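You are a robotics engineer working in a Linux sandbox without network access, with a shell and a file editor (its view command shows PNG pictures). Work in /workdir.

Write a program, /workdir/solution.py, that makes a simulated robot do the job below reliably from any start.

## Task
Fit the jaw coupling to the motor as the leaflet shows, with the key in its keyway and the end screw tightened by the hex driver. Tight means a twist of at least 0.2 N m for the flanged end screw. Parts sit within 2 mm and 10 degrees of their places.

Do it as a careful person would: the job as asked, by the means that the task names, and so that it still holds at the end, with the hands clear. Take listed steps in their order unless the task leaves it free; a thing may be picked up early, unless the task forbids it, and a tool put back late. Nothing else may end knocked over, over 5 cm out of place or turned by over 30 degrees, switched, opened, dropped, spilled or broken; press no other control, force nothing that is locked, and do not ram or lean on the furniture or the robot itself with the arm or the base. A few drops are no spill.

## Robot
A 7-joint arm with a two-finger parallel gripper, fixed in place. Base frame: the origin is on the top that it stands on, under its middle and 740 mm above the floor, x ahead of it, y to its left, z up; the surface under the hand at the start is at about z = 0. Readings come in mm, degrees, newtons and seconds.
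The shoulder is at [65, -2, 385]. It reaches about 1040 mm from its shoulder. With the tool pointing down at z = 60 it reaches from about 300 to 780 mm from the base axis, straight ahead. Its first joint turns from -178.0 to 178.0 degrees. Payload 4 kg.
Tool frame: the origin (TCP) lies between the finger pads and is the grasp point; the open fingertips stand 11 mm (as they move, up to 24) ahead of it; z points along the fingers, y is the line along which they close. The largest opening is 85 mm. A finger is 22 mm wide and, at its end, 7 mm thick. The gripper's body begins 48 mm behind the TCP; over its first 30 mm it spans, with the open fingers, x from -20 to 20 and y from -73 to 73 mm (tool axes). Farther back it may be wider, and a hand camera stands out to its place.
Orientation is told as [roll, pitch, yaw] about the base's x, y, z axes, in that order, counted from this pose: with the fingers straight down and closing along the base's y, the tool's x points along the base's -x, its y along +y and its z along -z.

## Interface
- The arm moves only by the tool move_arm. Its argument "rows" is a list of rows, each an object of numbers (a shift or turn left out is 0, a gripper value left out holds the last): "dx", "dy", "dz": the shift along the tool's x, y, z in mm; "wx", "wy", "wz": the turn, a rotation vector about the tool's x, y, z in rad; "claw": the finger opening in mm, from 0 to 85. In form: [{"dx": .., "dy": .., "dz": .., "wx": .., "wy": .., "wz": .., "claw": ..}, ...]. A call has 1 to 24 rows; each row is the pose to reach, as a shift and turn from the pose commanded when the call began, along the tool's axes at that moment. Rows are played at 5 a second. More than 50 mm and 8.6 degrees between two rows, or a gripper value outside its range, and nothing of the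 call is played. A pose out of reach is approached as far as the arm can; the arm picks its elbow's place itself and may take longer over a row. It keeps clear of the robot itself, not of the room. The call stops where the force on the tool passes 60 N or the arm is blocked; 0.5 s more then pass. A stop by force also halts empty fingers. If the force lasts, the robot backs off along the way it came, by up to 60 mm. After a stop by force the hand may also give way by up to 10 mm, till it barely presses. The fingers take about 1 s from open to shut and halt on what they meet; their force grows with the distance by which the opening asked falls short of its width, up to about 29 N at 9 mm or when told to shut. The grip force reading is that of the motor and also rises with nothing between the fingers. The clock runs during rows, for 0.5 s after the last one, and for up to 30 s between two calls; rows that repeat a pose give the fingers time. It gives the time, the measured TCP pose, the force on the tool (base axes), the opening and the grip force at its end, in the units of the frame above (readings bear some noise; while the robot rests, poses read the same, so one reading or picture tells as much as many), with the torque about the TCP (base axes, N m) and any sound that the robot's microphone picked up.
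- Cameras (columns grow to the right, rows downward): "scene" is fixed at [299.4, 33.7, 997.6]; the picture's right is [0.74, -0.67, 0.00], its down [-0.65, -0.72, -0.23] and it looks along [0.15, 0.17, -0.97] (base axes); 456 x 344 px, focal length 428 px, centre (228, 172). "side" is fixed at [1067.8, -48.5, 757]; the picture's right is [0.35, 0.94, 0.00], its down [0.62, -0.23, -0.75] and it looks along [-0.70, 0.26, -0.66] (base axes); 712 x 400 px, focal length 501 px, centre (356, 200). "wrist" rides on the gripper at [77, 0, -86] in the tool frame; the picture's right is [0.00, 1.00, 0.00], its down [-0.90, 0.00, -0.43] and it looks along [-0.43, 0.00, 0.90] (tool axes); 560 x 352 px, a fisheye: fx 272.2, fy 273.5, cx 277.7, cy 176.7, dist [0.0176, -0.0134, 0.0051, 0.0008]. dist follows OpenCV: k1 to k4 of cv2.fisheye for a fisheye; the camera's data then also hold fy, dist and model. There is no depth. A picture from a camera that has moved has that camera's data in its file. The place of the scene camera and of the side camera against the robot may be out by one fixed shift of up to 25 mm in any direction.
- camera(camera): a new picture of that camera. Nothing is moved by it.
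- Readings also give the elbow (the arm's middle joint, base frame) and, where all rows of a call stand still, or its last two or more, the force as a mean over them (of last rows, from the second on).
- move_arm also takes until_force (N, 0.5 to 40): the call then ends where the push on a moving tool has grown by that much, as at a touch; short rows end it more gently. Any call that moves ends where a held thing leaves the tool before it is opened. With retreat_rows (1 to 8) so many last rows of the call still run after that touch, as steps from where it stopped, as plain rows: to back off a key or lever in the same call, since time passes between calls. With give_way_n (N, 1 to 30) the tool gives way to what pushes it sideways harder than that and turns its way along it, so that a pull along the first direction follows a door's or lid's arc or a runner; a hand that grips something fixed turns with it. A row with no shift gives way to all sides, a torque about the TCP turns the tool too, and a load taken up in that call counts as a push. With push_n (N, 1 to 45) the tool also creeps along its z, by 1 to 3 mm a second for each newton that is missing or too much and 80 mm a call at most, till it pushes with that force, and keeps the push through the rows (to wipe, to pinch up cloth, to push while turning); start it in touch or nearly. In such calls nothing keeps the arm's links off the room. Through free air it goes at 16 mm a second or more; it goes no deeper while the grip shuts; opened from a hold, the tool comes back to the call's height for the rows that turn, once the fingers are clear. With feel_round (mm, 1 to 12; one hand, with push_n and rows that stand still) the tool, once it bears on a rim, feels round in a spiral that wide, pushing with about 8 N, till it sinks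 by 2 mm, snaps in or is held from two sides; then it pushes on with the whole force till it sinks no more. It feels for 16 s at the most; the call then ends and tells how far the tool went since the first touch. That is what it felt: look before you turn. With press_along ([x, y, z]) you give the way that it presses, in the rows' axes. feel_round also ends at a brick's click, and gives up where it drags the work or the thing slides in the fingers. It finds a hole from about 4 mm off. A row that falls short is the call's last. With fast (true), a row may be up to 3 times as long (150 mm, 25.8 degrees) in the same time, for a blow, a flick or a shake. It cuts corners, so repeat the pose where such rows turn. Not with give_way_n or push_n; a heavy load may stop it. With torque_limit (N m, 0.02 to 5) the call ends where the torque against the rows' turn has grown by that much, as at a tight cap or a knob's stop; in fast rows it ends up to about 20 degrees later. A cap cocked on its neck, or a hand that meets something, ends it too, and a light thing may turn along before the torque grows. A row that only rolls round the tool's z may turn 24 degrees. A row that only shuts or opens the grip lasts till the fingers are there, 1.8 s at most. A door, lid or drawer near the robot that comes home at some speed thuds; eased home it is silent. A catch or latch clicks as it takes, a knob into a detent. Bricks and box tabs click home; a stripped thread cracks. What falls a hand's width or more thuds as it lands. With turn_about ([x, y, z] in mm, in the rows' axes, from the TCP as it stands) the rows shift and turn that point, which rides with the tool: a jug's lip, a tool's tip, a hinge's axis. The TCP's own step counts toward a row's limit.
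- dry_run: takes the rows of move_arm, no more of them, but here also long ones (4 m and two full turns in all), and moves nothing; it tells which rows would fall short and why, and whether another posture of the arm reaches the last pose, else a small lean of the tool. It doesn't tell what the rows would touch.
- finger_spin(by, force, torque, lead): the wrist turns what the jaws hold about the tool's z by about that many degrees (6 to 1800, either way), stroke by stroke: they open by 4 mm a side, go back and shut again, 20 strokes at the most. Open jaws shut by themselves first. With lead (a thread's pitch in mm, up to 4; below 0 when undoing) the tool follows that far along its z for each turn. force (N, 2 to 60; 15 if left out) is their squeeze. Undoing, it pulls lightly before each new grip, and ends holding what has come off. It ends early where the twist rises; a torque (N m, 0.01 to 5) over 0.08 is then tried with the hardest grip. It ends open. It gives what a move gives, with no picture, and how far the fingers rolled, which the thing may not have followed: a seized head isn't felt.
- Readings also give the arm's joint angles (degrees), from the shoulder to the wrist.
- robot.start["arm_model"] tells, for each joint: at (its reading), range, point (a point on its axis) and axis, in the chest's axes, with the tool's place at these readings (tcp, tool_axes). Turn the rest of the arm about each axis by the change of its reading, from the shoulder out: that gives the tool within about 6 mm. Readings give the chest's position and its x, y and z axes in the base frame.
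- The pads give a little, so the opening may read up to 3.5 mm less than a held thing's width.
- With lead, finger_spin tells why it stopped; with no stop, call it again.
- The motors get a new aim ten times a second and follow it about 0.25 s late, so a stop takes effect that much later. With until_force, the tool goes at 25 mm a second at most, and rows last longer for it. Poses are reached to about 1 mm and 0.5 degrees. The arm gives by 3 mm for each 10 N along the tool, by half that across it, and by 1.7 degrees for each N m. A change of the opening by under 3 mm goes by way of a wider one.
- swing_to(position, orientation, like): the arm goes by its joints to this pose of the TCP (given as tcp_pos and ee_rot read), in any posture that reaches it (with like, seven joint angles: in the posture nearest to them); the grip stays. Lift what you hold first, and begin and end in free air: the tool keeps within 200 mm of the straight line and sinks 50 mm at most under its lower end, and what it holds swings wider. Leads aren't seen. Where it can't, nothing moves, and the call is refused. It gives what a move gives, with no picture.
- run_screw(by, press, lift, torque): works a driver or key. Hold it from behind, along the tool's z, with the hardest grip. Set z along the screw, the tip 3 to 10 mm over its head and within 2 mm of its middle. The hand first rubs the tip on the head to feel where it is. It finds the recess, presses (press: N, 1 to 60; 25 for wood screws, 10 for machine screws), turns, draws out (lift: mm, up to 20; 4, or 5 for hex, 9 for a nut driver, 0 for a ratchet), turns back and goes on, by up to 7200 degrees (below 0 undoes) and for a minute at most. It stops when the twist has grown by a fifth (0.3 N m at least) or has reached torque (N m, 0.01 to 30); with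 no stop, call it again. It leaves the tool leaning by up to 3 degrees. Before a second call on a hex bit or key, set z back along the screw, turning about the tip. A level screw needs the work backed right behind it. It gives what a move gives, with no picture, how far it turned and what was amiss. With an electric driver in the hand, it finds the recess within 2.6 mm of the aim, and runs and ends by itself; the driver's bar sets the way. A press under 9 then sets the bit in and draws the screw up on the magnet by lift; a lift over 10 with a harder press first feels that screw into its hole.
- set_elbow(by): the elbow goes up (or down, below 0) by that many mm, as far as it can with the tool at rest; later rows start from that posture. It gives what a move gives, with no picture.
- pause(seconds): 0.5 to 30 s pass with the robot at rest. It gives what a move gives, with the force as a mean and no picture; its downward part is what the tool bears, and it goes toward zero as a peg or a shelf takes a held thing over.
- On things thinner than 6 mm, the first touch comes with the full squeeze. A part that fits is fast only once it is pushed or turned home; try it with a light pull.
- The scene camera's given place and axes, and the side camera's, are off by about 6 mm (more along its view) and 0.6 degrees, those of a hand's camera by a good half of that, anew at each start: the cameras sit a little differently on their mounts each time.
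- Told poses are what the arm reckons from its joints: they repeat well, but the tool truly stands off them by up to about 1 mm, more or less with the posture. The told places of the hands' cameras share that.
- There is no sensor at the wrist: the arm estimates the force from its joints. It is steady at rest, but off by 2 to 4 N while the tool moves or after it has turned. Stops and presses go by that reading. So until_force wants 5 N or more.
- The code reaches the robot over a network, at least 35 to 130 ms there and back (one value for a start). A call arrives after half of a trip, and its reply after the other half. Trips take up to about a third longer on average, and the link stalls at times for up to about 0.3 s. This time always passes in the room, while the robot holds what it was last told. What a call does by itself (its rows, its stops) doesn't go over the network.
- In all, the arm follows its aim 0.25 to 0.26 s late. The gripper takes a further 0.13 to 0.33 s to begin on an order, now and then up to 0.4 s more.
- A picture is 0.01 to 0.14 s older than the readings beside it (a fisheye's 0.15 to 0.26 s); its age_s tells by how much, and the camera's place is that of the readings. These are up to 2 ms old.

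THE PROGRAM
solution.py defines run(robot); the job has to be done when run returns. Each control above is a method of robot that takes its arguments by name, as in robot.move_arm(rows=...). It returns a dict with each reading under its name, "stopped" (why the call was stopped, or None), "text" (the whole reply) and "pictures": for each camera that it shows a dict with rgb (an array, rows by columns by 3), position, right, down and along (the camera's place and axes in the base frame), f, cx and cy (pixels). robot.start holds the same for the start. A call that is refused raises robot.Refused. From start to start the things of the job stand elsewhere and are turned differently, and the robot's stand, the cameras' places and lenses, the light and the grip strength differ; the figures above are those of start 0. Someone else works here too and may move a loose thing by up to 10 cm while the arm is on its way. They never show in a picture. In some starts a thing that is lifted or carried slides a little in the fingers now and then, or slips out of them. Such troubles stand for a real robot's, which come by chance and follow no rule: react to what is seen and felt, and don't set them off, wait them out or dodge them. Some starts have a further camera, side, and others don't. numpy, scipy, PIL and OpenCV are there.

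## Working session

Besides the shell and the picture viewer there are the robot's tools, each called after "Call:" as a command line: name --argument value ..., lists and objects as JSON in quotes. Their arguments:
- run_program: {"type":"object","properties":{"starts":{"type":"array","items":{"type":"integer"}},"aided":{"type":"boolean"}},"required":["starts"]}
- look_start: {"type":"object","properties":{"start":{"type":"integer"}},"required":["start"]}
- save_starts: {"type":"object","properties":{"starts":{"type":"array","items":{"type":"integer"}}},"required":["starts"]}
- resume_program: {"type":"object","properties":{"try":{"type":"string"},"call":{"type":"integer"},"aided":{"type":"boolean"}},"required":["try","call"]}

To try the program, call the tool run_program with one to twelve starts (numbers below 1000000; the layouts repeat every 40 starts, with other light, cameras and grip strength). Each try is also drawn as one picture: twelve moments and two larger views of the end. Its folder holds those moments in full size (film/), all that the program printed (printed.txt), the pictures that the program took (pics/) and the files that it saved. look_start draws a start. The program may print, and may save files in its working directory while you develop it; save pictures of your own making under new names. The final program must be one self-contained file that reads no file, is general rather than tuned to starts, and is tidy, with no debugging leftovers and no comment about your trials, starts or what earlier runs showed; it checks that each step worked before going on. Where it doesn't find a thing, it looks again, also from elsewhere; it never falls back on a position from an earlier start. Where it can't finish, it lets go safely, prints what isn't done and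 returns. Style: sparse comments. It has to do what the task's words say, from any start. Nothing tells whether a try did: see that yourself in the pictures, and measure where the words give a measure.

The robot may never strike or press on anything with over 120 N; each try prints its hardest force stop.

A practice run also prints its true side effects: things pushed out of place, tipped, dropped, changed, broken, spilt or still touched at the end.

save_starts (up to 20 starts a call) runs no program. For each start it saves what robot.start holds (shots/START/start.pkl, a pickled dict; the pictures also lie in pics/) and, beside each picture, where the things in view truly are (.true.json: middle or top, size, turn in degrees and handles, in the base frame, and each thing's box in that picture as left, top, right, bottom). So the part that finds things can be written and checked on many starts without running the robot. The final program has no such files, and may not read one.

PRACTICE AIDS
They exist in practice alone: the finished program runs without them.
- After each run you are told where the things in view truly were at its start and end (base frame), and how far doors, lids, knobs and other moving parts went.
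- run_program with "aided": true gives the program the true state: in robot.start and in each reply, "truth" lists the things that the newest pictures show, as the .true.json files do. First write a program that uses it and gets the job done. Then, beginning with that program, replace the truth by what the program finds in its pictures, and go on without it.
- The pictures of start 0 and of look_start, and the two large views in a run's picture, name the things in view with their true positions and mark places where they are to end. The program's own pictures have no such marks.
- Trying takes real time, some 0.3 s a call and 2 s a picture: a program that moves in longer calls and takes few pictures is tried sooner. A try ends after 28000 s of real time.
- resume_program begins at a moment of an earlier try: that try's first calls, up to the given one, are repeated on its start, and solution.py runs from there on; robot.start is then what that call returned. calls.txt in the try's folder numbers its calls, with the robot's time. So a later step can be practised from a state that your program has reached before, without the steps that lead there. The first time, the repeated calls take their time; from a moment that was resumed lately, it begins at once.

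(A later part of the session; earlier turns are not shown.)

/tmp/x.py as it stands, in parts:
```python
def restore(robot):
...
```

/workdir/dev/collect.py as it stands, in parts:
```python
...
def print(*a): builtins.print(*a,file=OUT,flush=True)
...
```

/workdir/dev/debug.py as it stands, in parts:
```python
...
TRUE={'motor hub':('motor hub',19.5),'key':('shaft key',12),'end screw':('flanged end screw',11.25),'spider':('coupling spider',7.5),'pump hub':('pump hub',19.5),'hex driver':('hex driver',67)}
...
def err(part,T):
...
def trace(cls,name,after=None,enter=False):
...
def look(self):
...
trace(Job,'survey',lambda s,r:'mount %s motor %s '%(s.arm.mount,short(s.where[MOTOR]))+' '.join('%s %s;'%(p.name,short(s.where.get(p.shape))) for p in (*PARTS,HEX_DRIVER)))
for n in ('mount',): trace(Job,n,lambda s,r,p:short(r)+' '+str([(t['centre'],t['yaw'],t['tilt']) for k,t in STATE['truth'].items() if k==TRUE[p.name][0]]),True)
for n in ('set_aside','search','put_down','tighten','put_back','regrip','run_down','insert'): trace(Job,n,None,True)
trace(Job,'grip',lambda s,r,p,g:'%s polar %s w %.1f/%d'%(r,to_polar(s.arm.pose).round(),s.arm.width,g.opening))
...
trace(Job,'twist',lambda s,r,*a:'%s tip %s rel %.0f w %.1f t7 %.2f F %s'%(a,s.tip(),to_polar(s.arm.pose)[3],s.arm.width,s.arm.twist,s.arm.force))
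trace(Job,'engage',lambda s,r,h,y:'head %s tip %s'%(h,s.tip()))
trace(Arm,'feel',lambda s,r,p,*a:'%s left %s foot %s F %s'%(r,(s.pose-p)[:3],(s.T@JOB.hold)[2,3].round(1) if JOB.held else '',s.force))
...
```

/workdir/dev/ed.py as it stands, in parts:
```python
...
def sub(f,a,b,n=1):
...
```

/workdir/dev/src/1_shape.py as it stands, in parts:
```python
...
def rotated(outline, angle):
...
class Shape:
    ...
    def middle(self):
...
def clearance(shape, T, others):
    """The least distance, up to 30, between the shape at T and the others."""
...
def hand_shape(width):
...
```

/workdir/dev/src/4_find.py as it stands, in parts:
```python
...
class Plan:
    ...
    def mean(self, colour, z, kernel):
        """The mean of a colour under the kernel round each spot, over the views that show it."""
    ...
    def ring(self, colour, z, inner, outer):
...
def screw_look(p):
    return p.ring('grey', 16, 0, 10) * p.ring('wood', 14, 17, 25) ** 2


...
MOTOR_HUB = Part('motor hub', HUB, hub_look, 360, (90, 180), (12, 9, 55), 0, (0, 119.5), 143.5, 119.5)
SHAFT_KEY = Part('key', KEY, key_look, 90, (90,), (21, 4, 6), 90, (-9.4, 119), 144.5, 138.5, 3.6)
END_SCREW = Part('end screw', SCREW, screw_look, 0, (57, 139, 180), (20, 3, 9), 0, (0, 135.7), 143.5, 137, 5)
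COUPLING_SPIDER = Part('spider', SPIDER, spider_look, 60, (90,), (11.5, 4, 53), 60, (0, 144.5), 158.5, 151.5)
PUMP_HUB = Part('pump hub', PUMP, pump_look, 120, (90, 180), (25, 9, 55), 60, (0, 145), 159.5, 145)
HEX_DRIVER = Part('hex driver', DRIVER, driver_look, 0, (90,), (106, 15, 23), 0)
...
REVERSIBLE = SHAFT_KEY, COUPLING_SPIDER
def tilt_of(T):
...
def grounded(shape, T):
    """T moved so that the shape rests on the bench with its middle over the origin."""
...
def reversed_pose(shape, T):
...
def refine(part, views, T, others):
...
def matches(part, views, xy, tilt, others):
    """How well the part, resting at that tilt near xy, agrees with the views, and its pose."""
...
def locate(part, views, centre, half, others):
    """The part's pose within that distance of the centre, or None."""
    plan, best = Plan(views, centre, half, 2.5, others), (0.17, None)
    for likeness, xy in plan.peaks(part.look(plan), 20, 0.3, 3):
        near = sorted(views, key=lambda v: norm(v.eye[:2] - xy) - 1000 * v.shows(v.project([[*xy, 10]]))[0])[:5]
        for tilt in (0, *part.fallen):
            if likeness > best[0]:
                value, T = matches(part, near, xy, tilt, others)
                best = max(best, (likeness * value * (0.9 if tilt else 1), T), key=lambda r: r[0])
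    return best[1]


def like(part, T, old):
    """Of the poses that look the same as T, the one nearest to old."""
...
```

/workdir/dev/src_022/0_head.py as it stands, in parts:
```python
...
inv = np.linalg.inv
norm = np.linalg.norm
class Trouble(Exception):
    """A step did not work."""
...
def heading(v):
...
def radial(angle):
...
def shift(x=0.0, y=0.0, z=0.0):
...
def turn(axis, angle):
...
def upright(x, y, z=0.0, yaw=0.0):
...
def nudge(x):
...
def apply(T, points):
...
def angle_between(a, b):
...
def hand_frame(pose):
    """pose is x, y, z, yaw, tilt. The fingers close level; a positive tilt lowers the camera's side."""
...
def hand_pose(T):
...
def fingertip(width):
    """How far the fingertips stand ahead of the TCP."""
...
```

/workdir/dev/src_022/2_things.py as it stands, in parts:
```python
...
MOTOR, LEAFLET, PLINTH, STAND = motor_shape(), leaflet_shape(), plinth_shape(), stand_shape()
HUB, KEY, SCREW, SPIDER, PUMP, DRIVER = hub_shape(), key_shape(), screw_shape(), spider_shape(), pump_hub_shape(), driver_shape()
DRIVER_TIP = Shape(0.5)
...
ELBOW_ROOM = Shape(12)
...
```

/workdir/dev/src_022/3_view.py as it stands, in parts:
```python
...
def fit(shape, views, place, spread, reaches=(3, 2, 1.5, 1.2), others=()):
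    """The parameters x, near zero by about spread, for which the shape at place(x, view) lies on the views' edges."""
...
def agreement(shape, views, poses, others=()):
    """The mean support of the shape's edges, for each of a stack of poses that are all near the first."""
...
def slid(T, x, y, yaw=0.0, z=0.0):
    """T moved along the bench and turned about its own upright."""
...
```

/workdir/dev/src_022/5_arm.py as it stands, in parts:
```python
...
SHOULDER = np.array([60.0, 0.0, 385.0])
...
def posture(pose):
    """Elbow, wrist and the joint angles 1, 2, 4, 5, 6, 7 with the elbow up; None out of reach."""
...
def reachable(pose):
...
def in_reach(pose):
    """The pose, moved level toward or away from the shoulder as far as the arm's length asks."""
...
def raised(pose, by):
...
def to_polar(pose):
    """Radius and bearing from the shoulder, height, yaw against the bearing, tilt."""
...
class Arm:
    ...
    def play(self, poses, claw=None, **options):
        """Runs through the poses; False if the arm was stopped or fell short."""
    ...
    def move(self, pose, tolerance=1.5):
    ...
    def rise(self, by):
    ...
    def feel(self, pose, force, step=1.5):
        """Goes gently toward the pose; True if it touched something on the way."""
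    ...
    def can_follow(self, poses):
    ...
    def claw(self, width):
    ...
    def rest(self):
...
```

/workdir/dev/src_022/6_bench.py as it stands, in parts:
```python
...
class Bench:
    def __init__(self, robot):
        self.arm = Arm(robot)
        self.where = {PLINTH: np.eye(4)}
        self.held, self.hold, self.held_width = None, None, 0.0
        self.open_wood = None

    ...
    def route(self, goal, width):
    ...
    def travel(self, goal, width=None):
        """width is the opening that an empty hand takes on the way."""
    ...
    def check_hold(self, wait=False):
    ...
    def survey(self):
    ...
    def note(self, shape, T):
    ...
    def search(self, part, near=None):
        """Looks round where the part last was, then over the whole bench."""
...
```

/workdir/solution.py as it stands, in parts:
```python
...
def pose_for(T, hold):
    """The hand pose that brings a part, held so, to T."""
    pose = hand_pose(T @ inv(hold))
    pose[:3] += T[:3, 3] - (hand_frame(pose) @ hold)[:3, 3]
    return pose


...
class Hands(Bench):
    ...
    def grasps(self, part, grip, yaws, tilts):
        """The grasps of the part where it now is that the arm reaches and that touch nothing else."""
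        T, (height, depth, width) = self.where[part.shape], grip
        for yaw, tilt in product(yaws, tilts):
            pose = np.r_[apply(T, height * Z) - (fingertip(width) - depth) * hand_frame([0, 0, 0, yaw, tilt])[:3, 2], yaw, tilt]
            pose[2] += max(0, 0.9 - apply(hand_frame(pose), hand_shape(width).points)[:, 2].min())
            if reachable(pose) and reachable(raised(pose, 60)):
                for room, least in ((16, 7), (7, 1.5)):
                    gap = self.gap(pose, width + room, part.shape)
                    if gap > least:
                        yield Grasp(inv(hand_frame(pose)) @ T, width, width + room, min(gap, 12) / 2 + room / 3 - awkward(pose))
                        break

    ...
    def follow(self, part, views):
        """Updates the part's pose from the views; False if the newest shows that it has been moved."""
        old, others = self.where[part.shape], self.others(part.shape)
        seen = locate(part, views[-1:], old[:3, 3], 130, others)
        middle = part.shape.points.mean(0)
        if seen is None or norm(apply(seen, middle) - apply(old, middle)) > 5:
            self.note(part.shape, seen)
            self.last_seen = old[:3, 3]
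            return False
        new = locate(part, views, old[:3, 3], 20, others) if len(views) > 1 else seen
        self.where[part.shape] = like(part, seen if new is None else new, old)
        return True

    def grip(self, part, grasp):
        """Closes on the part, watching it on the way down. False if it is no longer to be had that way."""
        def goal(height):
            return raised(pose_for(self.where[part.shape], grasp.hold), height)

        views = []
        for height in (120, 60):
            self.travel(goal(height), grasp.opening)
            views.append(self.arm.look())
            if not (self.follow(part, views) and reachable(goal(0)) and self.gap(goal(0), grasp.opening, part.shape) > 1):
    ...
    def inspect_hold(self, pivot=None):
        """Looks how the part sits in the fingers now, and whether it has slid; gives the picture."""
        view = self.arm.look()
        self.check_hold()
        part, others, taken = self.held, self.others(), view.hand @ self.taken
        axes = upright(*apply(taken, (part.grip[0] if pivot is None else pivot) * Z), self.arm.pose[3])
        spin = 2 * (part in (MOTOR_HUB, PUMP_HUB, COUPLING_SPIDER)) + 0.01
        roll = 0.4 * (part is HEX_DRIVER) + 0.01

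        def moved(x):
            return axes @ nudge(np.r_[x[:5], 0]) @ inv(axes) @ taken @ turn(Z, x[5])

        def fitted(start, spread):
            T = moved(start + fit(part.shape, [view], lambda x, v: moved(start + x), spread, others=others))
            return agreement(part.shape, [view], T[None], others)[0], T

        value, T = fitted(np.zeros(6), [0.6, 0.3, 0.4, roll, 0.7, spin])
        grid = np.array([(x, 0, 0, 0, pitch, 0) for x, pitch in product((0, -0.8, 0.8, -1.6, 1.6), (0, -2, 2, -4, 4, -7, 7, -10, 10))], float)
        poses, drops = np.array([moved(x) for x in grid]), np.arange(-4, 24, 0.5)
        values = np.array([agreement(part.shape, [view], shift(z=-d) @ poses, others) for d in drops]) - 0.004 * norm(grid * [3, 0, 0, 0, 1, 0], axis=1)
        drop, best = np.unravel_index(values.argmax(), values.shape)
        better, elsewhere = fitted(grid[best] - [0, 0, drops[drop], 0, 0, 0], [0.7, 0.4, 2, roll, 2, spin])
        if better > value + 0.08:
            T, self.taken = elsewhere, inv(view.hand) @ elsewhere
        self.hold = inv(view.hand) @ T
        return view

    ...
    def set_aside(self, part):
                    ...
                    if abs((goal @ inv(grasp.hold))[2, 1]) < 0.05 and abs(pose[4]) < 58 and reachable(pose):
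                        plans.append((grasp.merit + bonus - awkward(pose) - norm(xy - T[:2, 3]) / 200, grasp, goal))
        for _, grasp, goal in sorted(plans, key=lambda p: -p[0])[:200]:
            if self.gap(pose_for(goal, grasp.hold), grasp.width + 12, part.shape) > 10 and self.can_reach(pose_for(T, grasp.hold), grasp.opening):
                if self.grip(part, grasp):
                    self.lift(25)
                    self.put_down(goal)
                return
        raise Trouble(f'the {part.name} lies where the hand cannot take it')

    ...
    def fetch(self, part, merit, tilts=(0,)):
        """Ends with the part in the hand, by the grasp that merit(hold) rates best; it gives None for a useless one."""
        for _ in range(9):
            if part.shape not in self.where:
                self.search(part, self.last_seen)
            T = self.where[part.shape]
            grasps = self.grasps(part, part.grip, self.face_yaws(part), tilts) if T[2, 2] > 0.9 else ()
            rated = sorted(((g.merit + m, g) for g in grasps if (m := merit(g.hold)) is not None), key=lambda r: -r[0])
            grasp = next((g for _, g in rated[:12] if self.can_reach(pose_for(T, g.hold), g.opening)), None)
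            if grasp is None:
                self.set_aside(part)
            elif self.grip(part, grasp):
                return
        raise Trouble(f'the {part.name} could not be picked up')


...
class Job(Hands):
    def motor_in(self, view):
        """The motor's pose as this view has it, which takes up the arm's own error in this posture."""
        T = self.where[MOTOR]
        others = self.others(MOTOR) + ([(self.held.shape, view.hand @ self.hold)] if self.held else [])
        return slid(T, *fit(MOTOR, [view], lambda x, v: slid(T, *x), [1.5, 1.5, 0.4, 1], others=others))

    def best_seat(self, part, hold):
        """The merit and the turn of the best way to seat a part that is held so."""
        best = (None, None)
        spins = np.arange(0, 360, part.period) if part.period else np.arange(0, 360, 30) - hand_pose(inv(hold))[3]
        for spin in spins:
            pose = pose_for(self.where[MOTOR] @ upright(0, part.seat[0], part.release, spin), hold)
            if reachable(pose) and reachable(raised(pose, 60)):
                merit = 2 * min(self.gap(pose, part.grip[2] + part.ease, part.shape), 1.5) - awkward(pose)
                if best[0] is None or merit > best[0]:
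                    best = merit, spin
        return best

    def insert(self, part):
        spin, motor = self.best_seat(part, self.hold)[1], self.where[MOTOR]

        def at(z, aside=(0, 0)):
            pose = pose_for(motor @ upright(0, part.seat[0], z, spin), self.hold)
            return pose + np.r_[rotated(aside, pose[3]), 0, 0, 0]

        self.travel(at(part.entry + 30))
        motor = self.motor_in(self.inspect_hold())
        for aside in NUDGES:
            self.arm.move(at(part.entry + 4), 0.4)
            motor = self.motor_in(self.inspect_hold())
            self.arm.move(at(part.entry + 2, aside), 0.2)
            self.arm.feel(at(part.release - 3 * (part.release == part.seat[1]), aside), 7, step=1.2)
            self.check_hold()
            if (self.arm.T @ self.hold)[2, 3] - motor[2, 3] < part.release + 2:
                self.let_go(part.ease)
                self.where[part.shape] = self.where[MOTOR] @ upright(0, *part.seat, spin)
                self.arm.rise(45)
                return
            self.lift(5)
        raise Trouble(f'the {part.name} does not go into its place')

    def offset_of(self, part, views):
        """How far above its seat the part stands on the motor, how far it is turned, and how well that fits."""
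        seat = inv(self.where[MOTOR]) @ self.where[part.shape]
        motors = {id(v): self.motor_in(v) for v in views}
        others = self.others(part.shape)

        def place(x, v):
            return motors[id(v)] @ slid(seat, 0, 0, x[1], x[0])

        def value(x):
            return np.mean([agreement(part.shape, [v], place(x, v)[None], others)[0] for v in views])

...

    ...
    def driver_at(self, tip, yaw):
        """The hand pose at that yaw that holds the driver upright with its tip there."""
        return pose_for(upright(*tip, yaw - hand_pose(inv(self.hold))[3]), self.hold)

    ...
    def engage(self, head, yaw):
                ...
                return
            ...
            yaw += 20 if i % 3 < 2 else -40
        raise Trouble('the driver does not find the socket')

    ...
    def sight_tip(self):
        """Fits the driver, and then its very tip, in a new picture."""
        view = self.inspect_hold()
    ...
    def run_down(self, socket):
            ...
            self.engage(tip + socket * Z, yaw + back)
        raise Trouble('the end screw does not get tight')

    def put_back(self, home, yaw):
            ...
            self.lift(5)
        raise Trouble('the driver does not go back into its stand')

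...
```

View /tmp/m1.png

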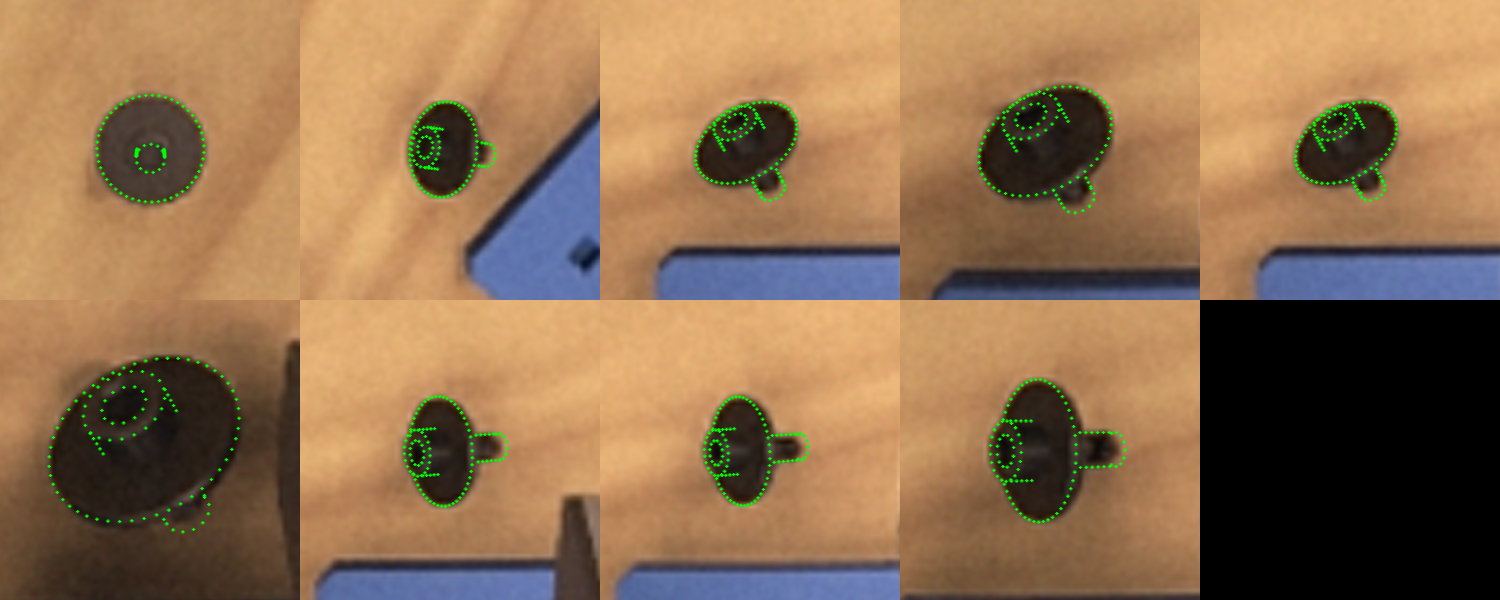

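```bash
cd /workdir/dev; cat > a.py <<'E'
from ed import *
sub('4_find.py',"""        for tilt in (0, *part.fallen):
            if likeness > best[0]:
                value, T = matches(part, near, xy, tilt, others)
                best = max(best, (likeness * value * (0.9 if tilt else 1), T), key=lambda r: r[0])""",
"""        for tilt, odds in zip((0, *part.fallen), (1, 0.92, 0.78, 0.78)):
            if likeness * odds > best[0]:
                value, T = matches(part, near, xy, tilt, others)
                best = max(best, (likeness * odds * value, T), key=lambda r: r[0])""")
sub('4_find.py',"return p.ring('grey', 16, 0, 10) * p.ring('wood', 14, 17, 25) ** 2","return np.maximum(p.ring('grey', 14, 0, 9), p.ring('dark', 14, 0, 9)) * p.ring('wood', 14, 17, 25) ** 2")
E
python3 a.py; cat > src/7_hands.py <<'E'


# ---------------------------------------------------------------- picking up and putting down

def pose_for(T, hold):
    """The hand pose that brings a part, held so, to T."""
    pose = hand_pose(T @ inv(hold))
    pose[:3] += T[:3, 3] - (hand_frame(pose) @ hold)[:3, 3]
    return pose


def awkward(pose):
    return 0.012 * abs(to_polar(pose)[3]) + 0.05 * abs(pose[4])


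def pinch_of(hold):
    """The point of a held part's axis that lies between the pads, in the part's own frame."""
    return Z * apply(inv(hold), 12 * Z)[2]


@dataclass
class Grasp:
    hold: np.ndarray  # the part's pose in the tool frame
    width: float
    opening: float
    merit: float


class Hands(Bench):
    taken = None

    def grasps(self, part, grip, tilts, across=0):
        """The grasps of the part where it now is that the arm reaches and that touch nothing else."""
        T, (height, depth, width) = self.where[part.shape], grip
        if 20 < tilt_of(T) < 160:
            yaws = heading(T[:3, 2]) + np.array([0, 180]) + across
        else:
            yaws = heading(T[:3, 0]) + 90 + np.arange(0, 360, part.faces or 15)
        for yaw, tilt in product(yaws, tilts):
            pose = np.r_[apply(T, height * Z) - (fingertip(width) - depth) * hand_frame([0, 0, 0, yaw, tilt])[:3, 2], yaw, tilt]
            pose[2] += max(0, 0.9 - apply(hand_frame(pose), hand_shape(width).points)[:, 2].min())
            if reachable(pose) and reachable(raised(pose, 60)):
                for room, least in ((16, 7), (7, 1.5)):
                    gap = self.gap(pose, width + room, part.shape)
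                    if gap > least:
                        yield Grasp(inv(hand_frame(pose)) @ T, width, width + room, min(gap, 12) / 2 + room / 3 - awkward(pose))
                        break

    def can_reach(self, pose, width):
        path = self.route(in_reach(raised(pose, 60)), width)
        return path is not None and self.arm.can_follow(path + [pose])

    def follow(self, part, views):
        """Updates the part's pose from the views; False if the newest shows that it has been moved."""
        old, others = self.where[part.shape], self.others(part.shape)
        self.last_seen = apply(old, part.shape.middle)
        seen = locate(part, views[-1:], self.last_seen, 130, others)
        if seen is None or norm(apply(seen, part.shape.middle) - self.last_seen) > 7:
            self.note(part.shape, seen)
            return False
        if len(views) > 1 and (both := locate(part, views, self.last_seen, 50, others)) is not None:
            seen = both
        near = like(part, seen, old)
        same = angle_between(near[:3, 2], old[:3, 2]) < 25
        self.where[part.shape] = near if same else seen
        return same

    def grip(self, part, grasp):
        """Closes on the part, watching it on the way down. False if it is no longer to be had that way."""
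        def goal(height):
            return raised(pose_for(self.where[part.shape], grasp.hold), height)

        views = []
        for height in (120, 60):
            self.travel(goal(height), grasp.opening)
            views.append(self.arm.look())
            if not (self.follow(part, views) and reachable(goal(0)) and self.gap(goal(0), grasp.opening, part.shape) > 0):
                return False
        self.arm.move(goal(55), 0.7)
        touched = self.arm.feel(goal(0), 12, step=5)
        views.append(self.arm.look())
        old, others = self.where[part.shape], self.others(part.shape)
        T = refine(part, views, old, others)
        before, now = (agreement(part.shape, [v], T[None], others)[0] for v in views[1:])
        if not touched and now > 0.5 * before:
            self.where[part.shape] = T
            self.arm.move(goal(0), 0.3)
            if self.close_on(part, grasp.width):
                return True
            self.arm.claw(grasp.opening)
        self.arm.rise(60)
        return False

    def close_on(self, part, width):
        self.arm.claw(0)
        if abs(self.arm.width - width) > 2.5:
            return False
        self.held, self.held_width = part, self.arm.width
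        self.hold = self.taken = inv(self.arm.T) @ self.where.pop(part.shape)
        self.hold[1, 3] -= apply(self.hold, pinch_of(self.hold))[1]
        return True

    def lift(self, by):
        self.arm.rise(by)
        self.check_hold()

    def inspect_hold(self):
        """Looks how the part sits in the fingers now, and whether it has slid; gives the picture."""
        view = self.arm.look()
        self.check_hold()
        part, others, taken = self.held, self.others(), view.hand @ self.taken
        axes = upright(*apply(taken, pinch_of(self.taken)), self.arm.pose[3])
        spin = 2 * (part in (MOTOR_HUB, PUMP_HUB, COUPLING_SPIDER)) + 0.01
        roll = 0.4 * (part is HEX_DRIVER) + 0.01

        def moved(x):
            return axes @ nudge(np.r_[x[:5], 0]) @ inv(axes) @ taken @ turn(Z, x[5])

        def fitted(start, spread):
            T = moved(start + fit(part.shape, [view], lambda x, v: moved(start + x), spread, others=others))
            return agreement(part.shape, [view], T[None], others)[0], T

        value, T = fitted(np.zeros(6), [0.6, 0.3, 0.4, roll, 0.7, spin])
        grid = np.array([(x, 0, 0, 0, pitch, 0) for x, pitch in product((0, -0.8, 0.8, -1.6, 1.6), (0, -2, 2, -4, 4, -7, 7, -10, 10))], float)
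        poses, drops = np.array([moved(x) for x in grid]), np.arange(0, 24, 0.5)
        values = np.array([agreement(part.shape, [view], shift(z=-d) @ poses, others) for d in drops])
        drop, best = np.unravel_index((values - 0.004 * norm(grid * [3, 0, 0, 0, 1, 0], axis=1)).argmax(), values.shape)
        better, elsewhere = fitted(grid[best] - [0, 0, drops[drop], 0, 0, 0], [0.7, 0.4, 0.8, roll, 2, spin])
        if better > value + 0.08:
            T, self.taken = elsewhere, inv(view.hand) @ elsewhere
        self.hold = inv(view.hand) @ T
        return view

    def let_go(self, ease):
        part, self.held = self.held, None
        self.where[part.shape] = self.arm.T @ self.hold
        self.arm.claw(min(self.arm.width + ease, 85))
        self.arm.rest()

    def free_spots(self, near, *left_out):
        plan = self.open_wood
        out = norm(plan.xy - SHOULDER[:2], axis=-1)
        spots = sorted(plan.xy[(plan.ring('wood', 0, 0, 70) > 0.9) & (out > 320) & (out < 650)][::3], key=lambda xy: norm(xy - near[:2]))
        return list(islice((xy for xy in spots if clearance(ELBOW_ROOM, upright(*xy), self.others(*left_out)) > 5), 0, 60, 12))

    def placings(self, part, T, hold, spots):
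        """The ways to put down a part that is at T and held so, each with its merit; the more upright the better."""
        tilt, lean = hand_pose(T @ inv(hold))[4], tilt_of(T)
        for change in {0, *(round(side * (lean - rest)) for rest in (0, 90, 180) for side in (1, -1))}:
            ends = hand_frame([0, 0, 0, 0, tilt + change]) @ hold
            if part in REVERSIBLE and tilt_of(ends) > 135:
                upward = 180 - tilt_of(ends)
            else:
                upward = tilt_of(ends)
            if abs(tilt + change) < 59 and (change == 0 or min(abs(upward - rest) for rest in (0, *part.fallen)) < 3):
                for xy, yaw in product(spots, range(0, 360, 30)):
                    goal = upright(*xy, 0, yaw) @ grounded(part.shape, ends)
                    pose = pose_for(goal, hold)
                    if reachable(pose) and reachable(raised(pose, 30)):
                        yield 20 * (upward < 3) - upward / 9 - awkward(pose) - norm(xy - T[:2, 3]) / 200, goal

    def set_aside(self, part):
        """Moves a part that is out of reach, hemmed in or fallen to a free spot, standing if that can be done."""
        T, (height, depth, width) = self.where[part.shape], part.grip
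        grips = [(15.7, 3, 24) if part is END_SCREW else (height - 3 * (part is SHAFT_KEY), depth, width)]
        tilts, grasps = (0, -12, 12, -22, 22, -32, 32), []
        if tilt_of(T) > 20:
            tilts = (0, -15, 15, -30, 30, -45, 45, -55, 55)
            if part is SHAFT_KEY:
                grips = [(h, 4, 6) for h in (-2, 5, 12, 19, 26)]
                grasps += self.grasps(part, (12, 4, 24), (0, -20, 20), across=90)
        for grip in grips:
            grasps += self.grasps(part, grip, tilts)
        spots = self.free_spots(T[:3, 3], part.shape)
        plans = [(g.merit + merit - 0.1 * abs(pinch_of(g.hold)[2] - part.shape.middle[2]), g, goal)
                 for g in sorted(grasps, key=lambda g: -g.merit)[:60] for merit, goal in self.placings(part, T, g.hold, spots)]
        useless = set()
        for _, grasp, goal in sorted(plans, key=lambda p: -p[0]):
            if id(grasp) in useless or self.gap(pose_for(goal, grasp.hold), grasp.width + 12, part.shape) < 10:
                continue
            if self.can_reach(pose_for(T, grasp.hold), grasp.opening):
                if self.grip(part, grasp):
                    self.lift(25)
                    self.put_down(goal)
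                return
            useless.add(id(grasp))
        raise Trouble(f'the {part.name} lies where the hand cannot take it')

    def put_down(self, T):
        part = self.held
        self.travel(raised(pose_for(T, self.hold), 20))
        self.inspect_hold()
        self.arm.move(raised(pose_for(T, self.hold), 4), 0.4)
        for _ in range(3):
            self.arm.feel(raised(pose_for(T, self.hold), -2.5), 6, step=0.7)
            if (self.arm.T @ self.hold)[2, 3] < T[2, 3] + 1.5:
                break
        self.let_go(12)
        self.where[part.shape] = reversed_pose(part.shape, T) if part in REVERSIBLE and tilt_of(T) > 135 else T
        self.arm.rise(60)

    def fetch(self, part, merit, tilts=(0,)):
        """Ends with the part in the hand, by the grasp that merit(hold) rates best; it gives None for a useless one."""
        for _ in range(9):
            if part.shape not in self.where:
                self.search(part, self.last_seen)
            T = self.where[part.shape]
            rated = [(g.merit + m, g) for g in self.grasps(part, part.grip, tilts) if (m := merit(g.hold)) is not None]
            grasp = next((g for _, g in sorted(rated, key=lambda r: -r[0])[:12] if self.can_reach(pose_for(T, g.hold), g.opening)), None)
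            if grasp is None:
                self.set_aside(part)
            elif self.grip(part, grasp):
                return
        raise Trouble(f'the {part.name} could not be picked up')
E
cat > src/8_job.py <<'E'


# ---------------------------------------------------------------- the job

NUDGES = [(0, 0), (0, 0), (0.7, 0), (-0.7, 0), (0, 0.7), (0, -0.7), (1.4, 0), (-1.4, 0), (0.8, 1.2), (-0.8, -1.2)]
HEAD, SOCKET = 22.5, 3.7
SCREWED_HOME = 130.0
TUBE_TOP = 34.0


class Job(Hands):
    tight, stand_tilt = False, 0.0

    def motor_in(self, view):
        """The motor's pose as this view has it, which takes up the arm's own error in this posture."""
        T = self.where[MOTOR]
        others = self.others(MOTOR) + ([(self.held.shape, view.hand @ self.hold)] if self.held else [])
        return slid(T, *fit(MOTOR, [view], lambda x, v: slid(T, *x), [1.5, 1.5, 0.4, 1], others=others))

    def best_seat(self, part, hold):
        """The merit and the turn of the best way to seat a part that is held so."""
        best = (None, None)
        spins = np.arange(0, 360, part.period) if part.period else np.arange(0, 360, 30) - hand_pose(inv(hold))[3]
        for spin in spins if tilt_of(hold) > 160 else ():
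            pose = pose_for(self.where[MOTOR] @ upright(0, part.seat[0], part.release, spin), hold)
            if reachable(pose) and reachable(raised(pose, 60)):
                merit = 2 * min(self.gap(pose, part.grip[2] + part.ease, part.shape), 1.5) - awkward(pose)
                if best[0] is None or merit > best[0]:
                    best = merit, spin
        return best

    def insert(self, part):
        spin, motor = self.best_seat(part, self.hold)[1], self.where[MOTOR]
        if spin is None:
            raise Trouble(f'the {part.name} sits askew in the fingers')

        def at(z, aside=(0, 0)):
            pose = pose_for(motor @ upright(0, part.seat[0], z, spin), self.hold)
            return pose + np.r_[rotated(aside, pose[3]), 0, 0, 0]

        self.travel(at(part.entry + 30))
        motor = self.motor_in(self.inspect_hold())
        for aside in NUDGES:
            self.arm.move(at(part.entry + 4), 0.4)
            motor = self.motor_in(self.inspect_hold())
            self.arm.move(at(part.entry + 2, aside), 0.2)
            for _ in range(2):
                self.arm.feel(at(part.release - 3 * (part.release == part.seat[1]), aside), 7, step=1.2)
                self.check_hold()
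                foot = (self.arm.T @ self.hold)[2, 3] - motor[2, 3]
                if foot < part.release + 2:
                    self.let_go(part.ease)
                    self.where[part.shape] = self.where[MOTOR] @ upright(0, *part.seat, spin)
                    self.arm.rise(45)
                    return
                if foot > part.entry - 2:
                    break
            self.lift(part.entry + 4 - min(foot, part.entry))
        raise Trouble(f'the {part.name} does not go into its place')

    def offset_of(self, part):
        """How far above its seat the part stands on the motor, how far it is turned, and how well that fits."""
        self.arm.claw(70)
        views = [self.arm.look()]
        self.arm.move(in_reach(self.arm.pose + np.r_[55 * radial(self.arm.pose[3]), 0, 0]))
        views.append(self.arm.look())
        seat = inv(self.where[MOTOR]) @ self.where[part.shape]
        motors = {id(v): self.motor_in(v) for v in views}
        others = self.others(part.shape)

        def place(x, v):
            return motors[id(v)] @ slid(seat, 0, 0, x[1], x[0])

        def value(x):
            return np.mean([agreement(part.shape, [v], place(x, v)[None], others)[0] for v in views])

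        turns = (0, -6, 6, -12, 12) if part.period > 90 else (0,)
        rough = np.array(max(product(np.arange(-2, 20.0), turns), key=value))
        x = rough + fit(part.shape, views, lambda x, v: place(rough + x, v), [1, 3 if part.period else 0.01], (2, 1.5, 1.2), others)
        return x[0], x[1], value(x)

    def take_again(self, part, T):
        """Takes a part that stands wrong on the motor by the grasp that put it there."""
        self.where[part.shape] = T
        pose = pose_for(T, self.hold)
        self.travel(raised(pose, 30), part.grip[2] + part.ease)
        self.arm.feel(pose, 8)
        if not self.close_on(part, part.grip[2]):
            self.arm.claw(part.grip[2] + part.ease)
            self.arm.rise(45)
            self.note(part.shape, None)

    def mount(self, part):
        if not self.held:
            self.fetch(part, lambda hold: self.best_seat(part, hold)[0])
        self.lift(40)
        self.inspect_hold()
        self.insert(part)
        above, askew, match = self.offset_of(part)
        if above > (4 if part in (SHAFT_KEY, END_SCREW) else 1.5) or abs(askew) > 6 or match < 0.3:
            self.take_again(part, slid(self.where[part.shape], 0, 0, askew, above))
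            raise Trouble(f'the {part.name} is not in its place')

    def tip(self):
        return (self.arm.T @ self.hold)[:3, 3]

    def head(self):
        return apply(self.where[SCREW], HEAD * Z)

    def driver_at(self, tip, yaw, hold=None):
        """The hand pose at that yaw that holds the driver upright with its tip there."""
        hold = self.hold if hold is None else hold
        return pose_for(upright(*tip, yaw - hand_pose(inv(hold))[3]), hold)

    def driver_tilt(self, hold=None):
        return self.driver_at((0, 0, 0), 0, hold)[4]

    def twist(self, angle, push=6):
        tip, yaw = self.tip(), self.arm.pose[3]
        turns = np.linspace(0, angle, int(abs(angle) / 7) + 2)[1:]
        self.arm.play([self.driver_at(tip, yaw + a) for a in turns], push_n=push, press_along=(-self.arm.T[2, :3]).tolist())
        self.check_hold()

    def sight_tip(self):
        """Fits the driver, and then its very tip, in a new picture."""
        view = self.inspect_hold()
        T = view.hand @ self.hold
        x = fit(DRIVER_TIP, [view], lambda x, v: slid(T, *x), [1, 1])
        self.hold = inv(view.hand) @ slid(T, *x)
        return view

    def touch_with_tip(self, point, yaw):
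        """Sets the tip down on a point of known height, which tells how far the driver stands out of the hand."""
        self.arm.move(self.driver_at(point + 18 * Z, yaw), 0.5)
        for step in (1.5, 0.6):
            if not self.arm.feel(self.driver_at(point - 4.5 * Z, yaw), 6, step):
                raise Trouble('the tip of the driver finds nothing to touch')
            short = self.tip()[2] - point[2]
            if short < 1.5:
                break
        self.hold = self.taken = self.hold @ shift(z=-short)
        self.lift(8)

    def enter(self, head, yaw):
        """Sets the tip down over the socket and turns till it drops in; False if it does not."""
        self.arm.move(self.driver_at(head + 2.5 * Z, yaw), 0.25)
        self.arm.feel(self.driver_at(head - 6 * Z, yaw), 6, step=0.9)
        for _ in range(3):
            if self.tip()[2] > head[2] - SOCKET + 1.1:
                self.twist(-25, 5)
        if self.tip()[2] < head[2] - SOCKET + 1.1:
            return True
        self.lift(5)
        return False

    def engage(self, yaw):
        """Finds the socket anew, by sight and by touch, and sets the driver into it."""
        head = self.head()
        self.travel(self.driver_at(head + 30 * Z - 22 * radial(yaw), yaw))
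        head = apply(self.motor_in(self.sight_tip()) @ inv(self.where[MOTOR]), head)
        self.touch_with_tip(np.r_[head[:2], self.head()[2]] + 3.7 * radial(yaw + 90), yaw)
        self.arm.move(self.driver_at(head + 12 * Z - 22 * radial(yaw), yaw))
        head = apply(self.motor_in(self.sight_tip()) @ inv(self.where[MOTOR]), self.head())
        self.arm.move(self.driver_at(head + 12 * Z, yaw))
        if not any(self.enter(np.r_[head[:2] + rotated(aside, yaw), self.head()[2]], yaw) for aside in NUDGES[1:]):
            raise Trouble('the driver does not find the socket')

    def swivel(self, tilt):
        """Turns the hand about the lightly held handle, while the socket keeps the tip in place."""
        driver, start = self.arm.T @ self.hold, self.arm.pose
        pivot = pinch_of(self.hold) - 2 * Z
        in_hand, fixed = apply(self.hold, pivot), apply(driver, pivot)
        tilts = np.linspace(start[4], tilt, int(abs(tilt - start[4]) / 3) + 2)[1:]
        self.arm.claw(self.held_width - 4)
        self.arm.play([np.r_[fixed - apply(hand_frame([0, 0, 0, start[3], t]), in_hand), start[3], t] for t in tilts])
        self.arm.claw(0)
        view = self.arm.look()
        lean = fit(DRIVER, [view], lambda x, v: driver @ turn([*x, 0], 1), [1, 1], (8, 5, 3, 2, 1.5), self.others())
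        self.hold = self.taken = inv(view.hand) @ driver @ turn([*lean, 0], 1)
        self.arm.move(self.driver_at(self.tip(), self.arm.pose[3]), 0.7)

    def good_yaw(self, tilt):
        """The yaw over the screw with the most room to turn either way, for a hand that leans by that much."""
        hold = inv(hand_frame([0, 0, 106, 0, tilt]) @ shift(z=-9))
        yaws = heading(self.head() - SHOULDER) + 180 + np.arange(-160, 161, 10)
        poses = [self.driver_at(self.head(), yaw, hold) for yaw in yaws]
        ok = np.array([reachable(p) and reachable(raised(p, 30)) and self.gap(p, 32) > 20 for p in poses])
        return yaws[(np.convolve(ok, np.hanning(17), 'same') * ok).argmax()] + 20

    def stroke(self):
        """Turns the screw as far as the wrist goes. True once it is so tight that the facets of the handle push the pads apart."""
        rises = 0
        while to_polar(self.arm.pose)[3] > -105:
            width, near_home = self.arm.width, self.head()[2] < SCREWED_HOME + HEAD + 2
            self.twist(-10 if rises else -40 if near_home else -60)
            rises += near_home and self.arm.width > width + 0.25
            if rises == 2:
                return True
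        return False

    def turn_back(self, yaw):
        """Draws the driver out and sets it in again near that yaw, a whole number of flats further back."""
        head, start = self.tip() + SOCKET * Z, self.arm.pose[3]
        back = 10 + 60 * round((to_polar(self.driver_at(head, yaw))[3] - to_polar(self.arm.pose)[3] - 10) / 60)
        self.arm.move(self.driver_at(head + 5 * Z, start), 1)
        self.arm.play([self.driver_at(head + 5 * Z, start + a) for a in np.linspace(0, back, int(abs(back) / 7.5) + 2)[1:]])
        self.check_hold()
        if not self.enter(head, start + back):
            self.engage(start + back)

    def run_down(self):
        for _ in range(20):
            start = to_polar(self.arm.pose)[3]
            self.tight = self.stroke()
            lower = max(start - to_polar(self.arm.pose)[3] - 30, 0) / 360
            self.where[SCREW][2, 3] = max(self.where[SCREW][2, 3] - lower, SCREWED_HOME)
            if self.tight:
                self.twist(8)
                return
            self.turn_back(heading(self.head() - SHOULDER) + 180 + 115)
        raise Trouble('the end screw does not get tight')

    def take_driver(self):
        self.fetch(HEX_DRIVER, lambda hold: 0.0 if -11 < self.driver_tilt(hold) < 46 else None, (0, -10, 10, 16, 22, 28, 34, 40, -46, -52))
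        self.lift(50)
        self.inspect_hold()

    def tighten(self):
        if not self.held:
            self.take_driver()
        self.engage(self.good_yaw(self.driver_tilt()))
        if abs(self.driver_tilt()) > 3:
            self.swivel(0)
        self.run_down()
        tilt = self.way_home()[1]
        if abs(tilt) > 3:
            self.turn_back(self.good_yaw(tilt))
            self.swivel(tilt)
        self.lift(30)

    def way_home(self, tilts=(0, 10, 16, 22, 28, 34, 40, -10)):
        """A yaw and tilt at which the hand can set the driver into its stand."""
        tube = self.where[STAND][:3, 3]
        for tilt in tilts:
            poses = [np.r_[apply(hand_frame([*tube + 110 * Z, yaw, tilt]), -9 * Z), yaw, tilt] for yaw in range(0, 360, 5)]
            fine = [p for p in poses if all(reachable(raised(p, z) + [0, 0, 0, 0, d]) for z in (0, 60) for d in (-2, 2))]
            fine = [p for p in sorted(fine, key=awkward) if self.gap(p, 40) > 10]
            if fine:
                return fine[0][3], tilt
        raise Trouble('the stand is out of reach')

    def put_back(self):
        if not self.held:
            self.take_driver()
        yaw, tube = self.way_home([self.driver_tilt()])[0], self.where[STAND][:3, 3] + TUBE_TOP * Z
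        self.travel(self.driver_at(tube + 25 * Z, yaw))
        self.inspect_hold()
        for aside in NUDGES:
            self.arm.move(self.driver_at(tube + 7 * Z, yaw), 0.5)
            view = self.sight_tip()
            T = self.where[STAND]
            others = self.others(STAND) + [(DRIVER, view.hand @ self.hold)]
            tube = apply(slid(T, *fit(STAND, [view], lambda x, v: slid(T, *x), [1.5, 1.5, 0.5], others=others)), TUBE_TOP * Z)
            point = tube + np.r_[rotated(1.5 * np.array(aside), yaw), 0]
            self.arm.move(self.driver_at(point + 3 * Z, yaw), 0.3)
            for _ in range(2):
                self.arm.feel(self.driver_at(point - 33 * Z, yaw), 7, step=2)
                if not 9 < self.tip()[2] < TUBE_TOP - 4:
                    break
            if self.tip()[2] < 16:
                self.let_go(12)
                self.arm.rise(65)
                return
            self.lift(5)
        raise Trouble('the driver does not go back into its stand')

    def lay_down(self):
        """Puts what the hand holds on a free spot of the bench."""
        part, T = self.held, self.arm.T @ self.hold
        self.lift(30)
        ways = sorted(self.placings(part, T, self.hold, self.free_spots(T[:3, 3])), key=lambda way: -way[0])
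        goal = next((goal for _, goal in ways if self.gap(pose_for(goal, self.hold), self.held_width + 12) > 10), None)
        if goal is None:
            raise Trouble(f'there is no place for the {part.name}')
        self.put_down(goal)

    def insist(self, step, *arguments):
        for attempt in range(5):
            try:
                return step(*arguments)
            except Trouble as trouble:
                if attempt == 4:
                    raise
                print(f'Trying again: {trouble}.')
                if not self.held:
                    self.arm.rise(45)


def run(robot):
    job = Job(robot)
    job.survey()
    for part in (MOTOR_HUB, SHAFT_KEY, END_SCREW):
        job.insist(job.mount, part)
    job.insist(job.tighten)
    job.insist(job.put_back)
    for part in (COUPLING_SPIDER, PUMP_HUB):
        job.insist(job.mount, part)
    job.arm.rise(80)
E
cat > a.py <<'E'
from ed import *
sub('6_bench.py',"self.open_wood = None","self.open_wood = self.last_seen = None")
sub('/workdir/dev/debug.py',"'regrip','run_down','insert')","'swivel','run_down','insert','engage','take_again','lay_down','turn_back')")
sub('/workdir/dev/debug.py',"""trace(Job,'engage',lambda s,r,h,y:'head %s tip %s'%(h,s.tip()))""","""trace(Job,'enter',lambda s,r,h,y:'%s head %s tip %s'%(r,h,s.tip()))
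trace(Job,'offset_of',lambda s,r,p:short(r)+' '+str([(t['centre'],t['yaw'],t['tilt']) for k,t in STATE['truth'].items() if k==TRUE[p.name][0]]))
trace(Job,'swivel',lambda s,r,t:'tilt %.1f hold %s %s'%(s.driver_tilt(),s.hold[:3,3],err(s.held,s.arm.T@s.hold)))
trace(Job,'touch_with_tip',lambda s,r,*a:'hold %s'%s.hold[:3,3])""")
sub('/workdir/dev/debug.py',"""for n in ('mount',): trace(Job,n,lambda s,r,p:short(r)+' '+str([(t['centre'],t['yaw'],t['tilt']) for k,t in STATE['truth'].items() if k==TRUE[p.name][0]]),True)""","trace(Job,'mount',None,True)")
E
python3 a.py; python3 st.py 022_start33 192 > /tmp/x.py; cat >> /tmp/x.py <<'E'
def _run(job):
    job=restore(job); job.where[SCREW]=job.where[MOTOR]@upright(0,0,135.7)
    job.insist(job.tighten); job.insist(job.put_back)
    for part in (COUPLING_SPIDER, PUMP_HUB): job.insist(job.mount, part)
    job.arm.rise(80)
E
./mk.sh /tmp/x.py
```

```text
1592 solution.py
```

Call:
resume_program --try "022_start33" --call 192 --aided true

```text
start 33: the program ran to its end; ended at 605 s after 245 calls; force stops 0; side effects: wc driver is still touched; picture: runs/024_start33/film.png
truly, at the start (base frame, mm): motor hub middle [655.0, 373.0, 20.0], turned 103.0 degrees; coupling spider middle [641.0, 69.0, 8.0], turned 173.0 degrees; pump hub middle [687.0, 288.0, 20.0], turned -135.0 degrees; flanged end screw middle [476.0, 86.0, 11.0], turned 7.0 degrees; hex driver middle [292.0, 2.0, 71.0], turned -131.0 degrees
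truly, at the end (base frame, mm): motor hub middle [537.0, 170.0, 139.0], turned -135.0 degrees; coupling spider middle [641.0, 69.0, 8.0], turned 173.0 degrees; pump hub middle [687.0, 288.0, 20.0], turned -135.0 degrees; flanged end screw middle [537.0, 170.0, 141.0], turned 157.0 degrees; hex driver middle [534.0, 166.0, 219.0], turned -176.0 degrees; parts block middle [328.0, 44.0, 17.0], turned -131.0 degrees; leaflet middle [796.0, -60.0, 133.0], turned -124.0 degrees
Trying again: the arm does not get to its goal.
Trying again: the tip of the driver finds nothing to touch.
Trying again: the tip of the driver finds nothing to touch.
Trying again: the tip of the driver finds nothing to touch.
^^^^^^^^^^^^^^^^^^^^^^^^^^^
  File "solution.py", line 1536, in g
    try: r=f(self,*a,**k)
           ~^^^^^^^^^^^^^
  File "solution.py", line 1323, in touch_with_tip
    raise Trouble('the tip of the driver finds nothing to touch')
<run_path>.Trouble: the tip of the driver finds nothing to touch
```

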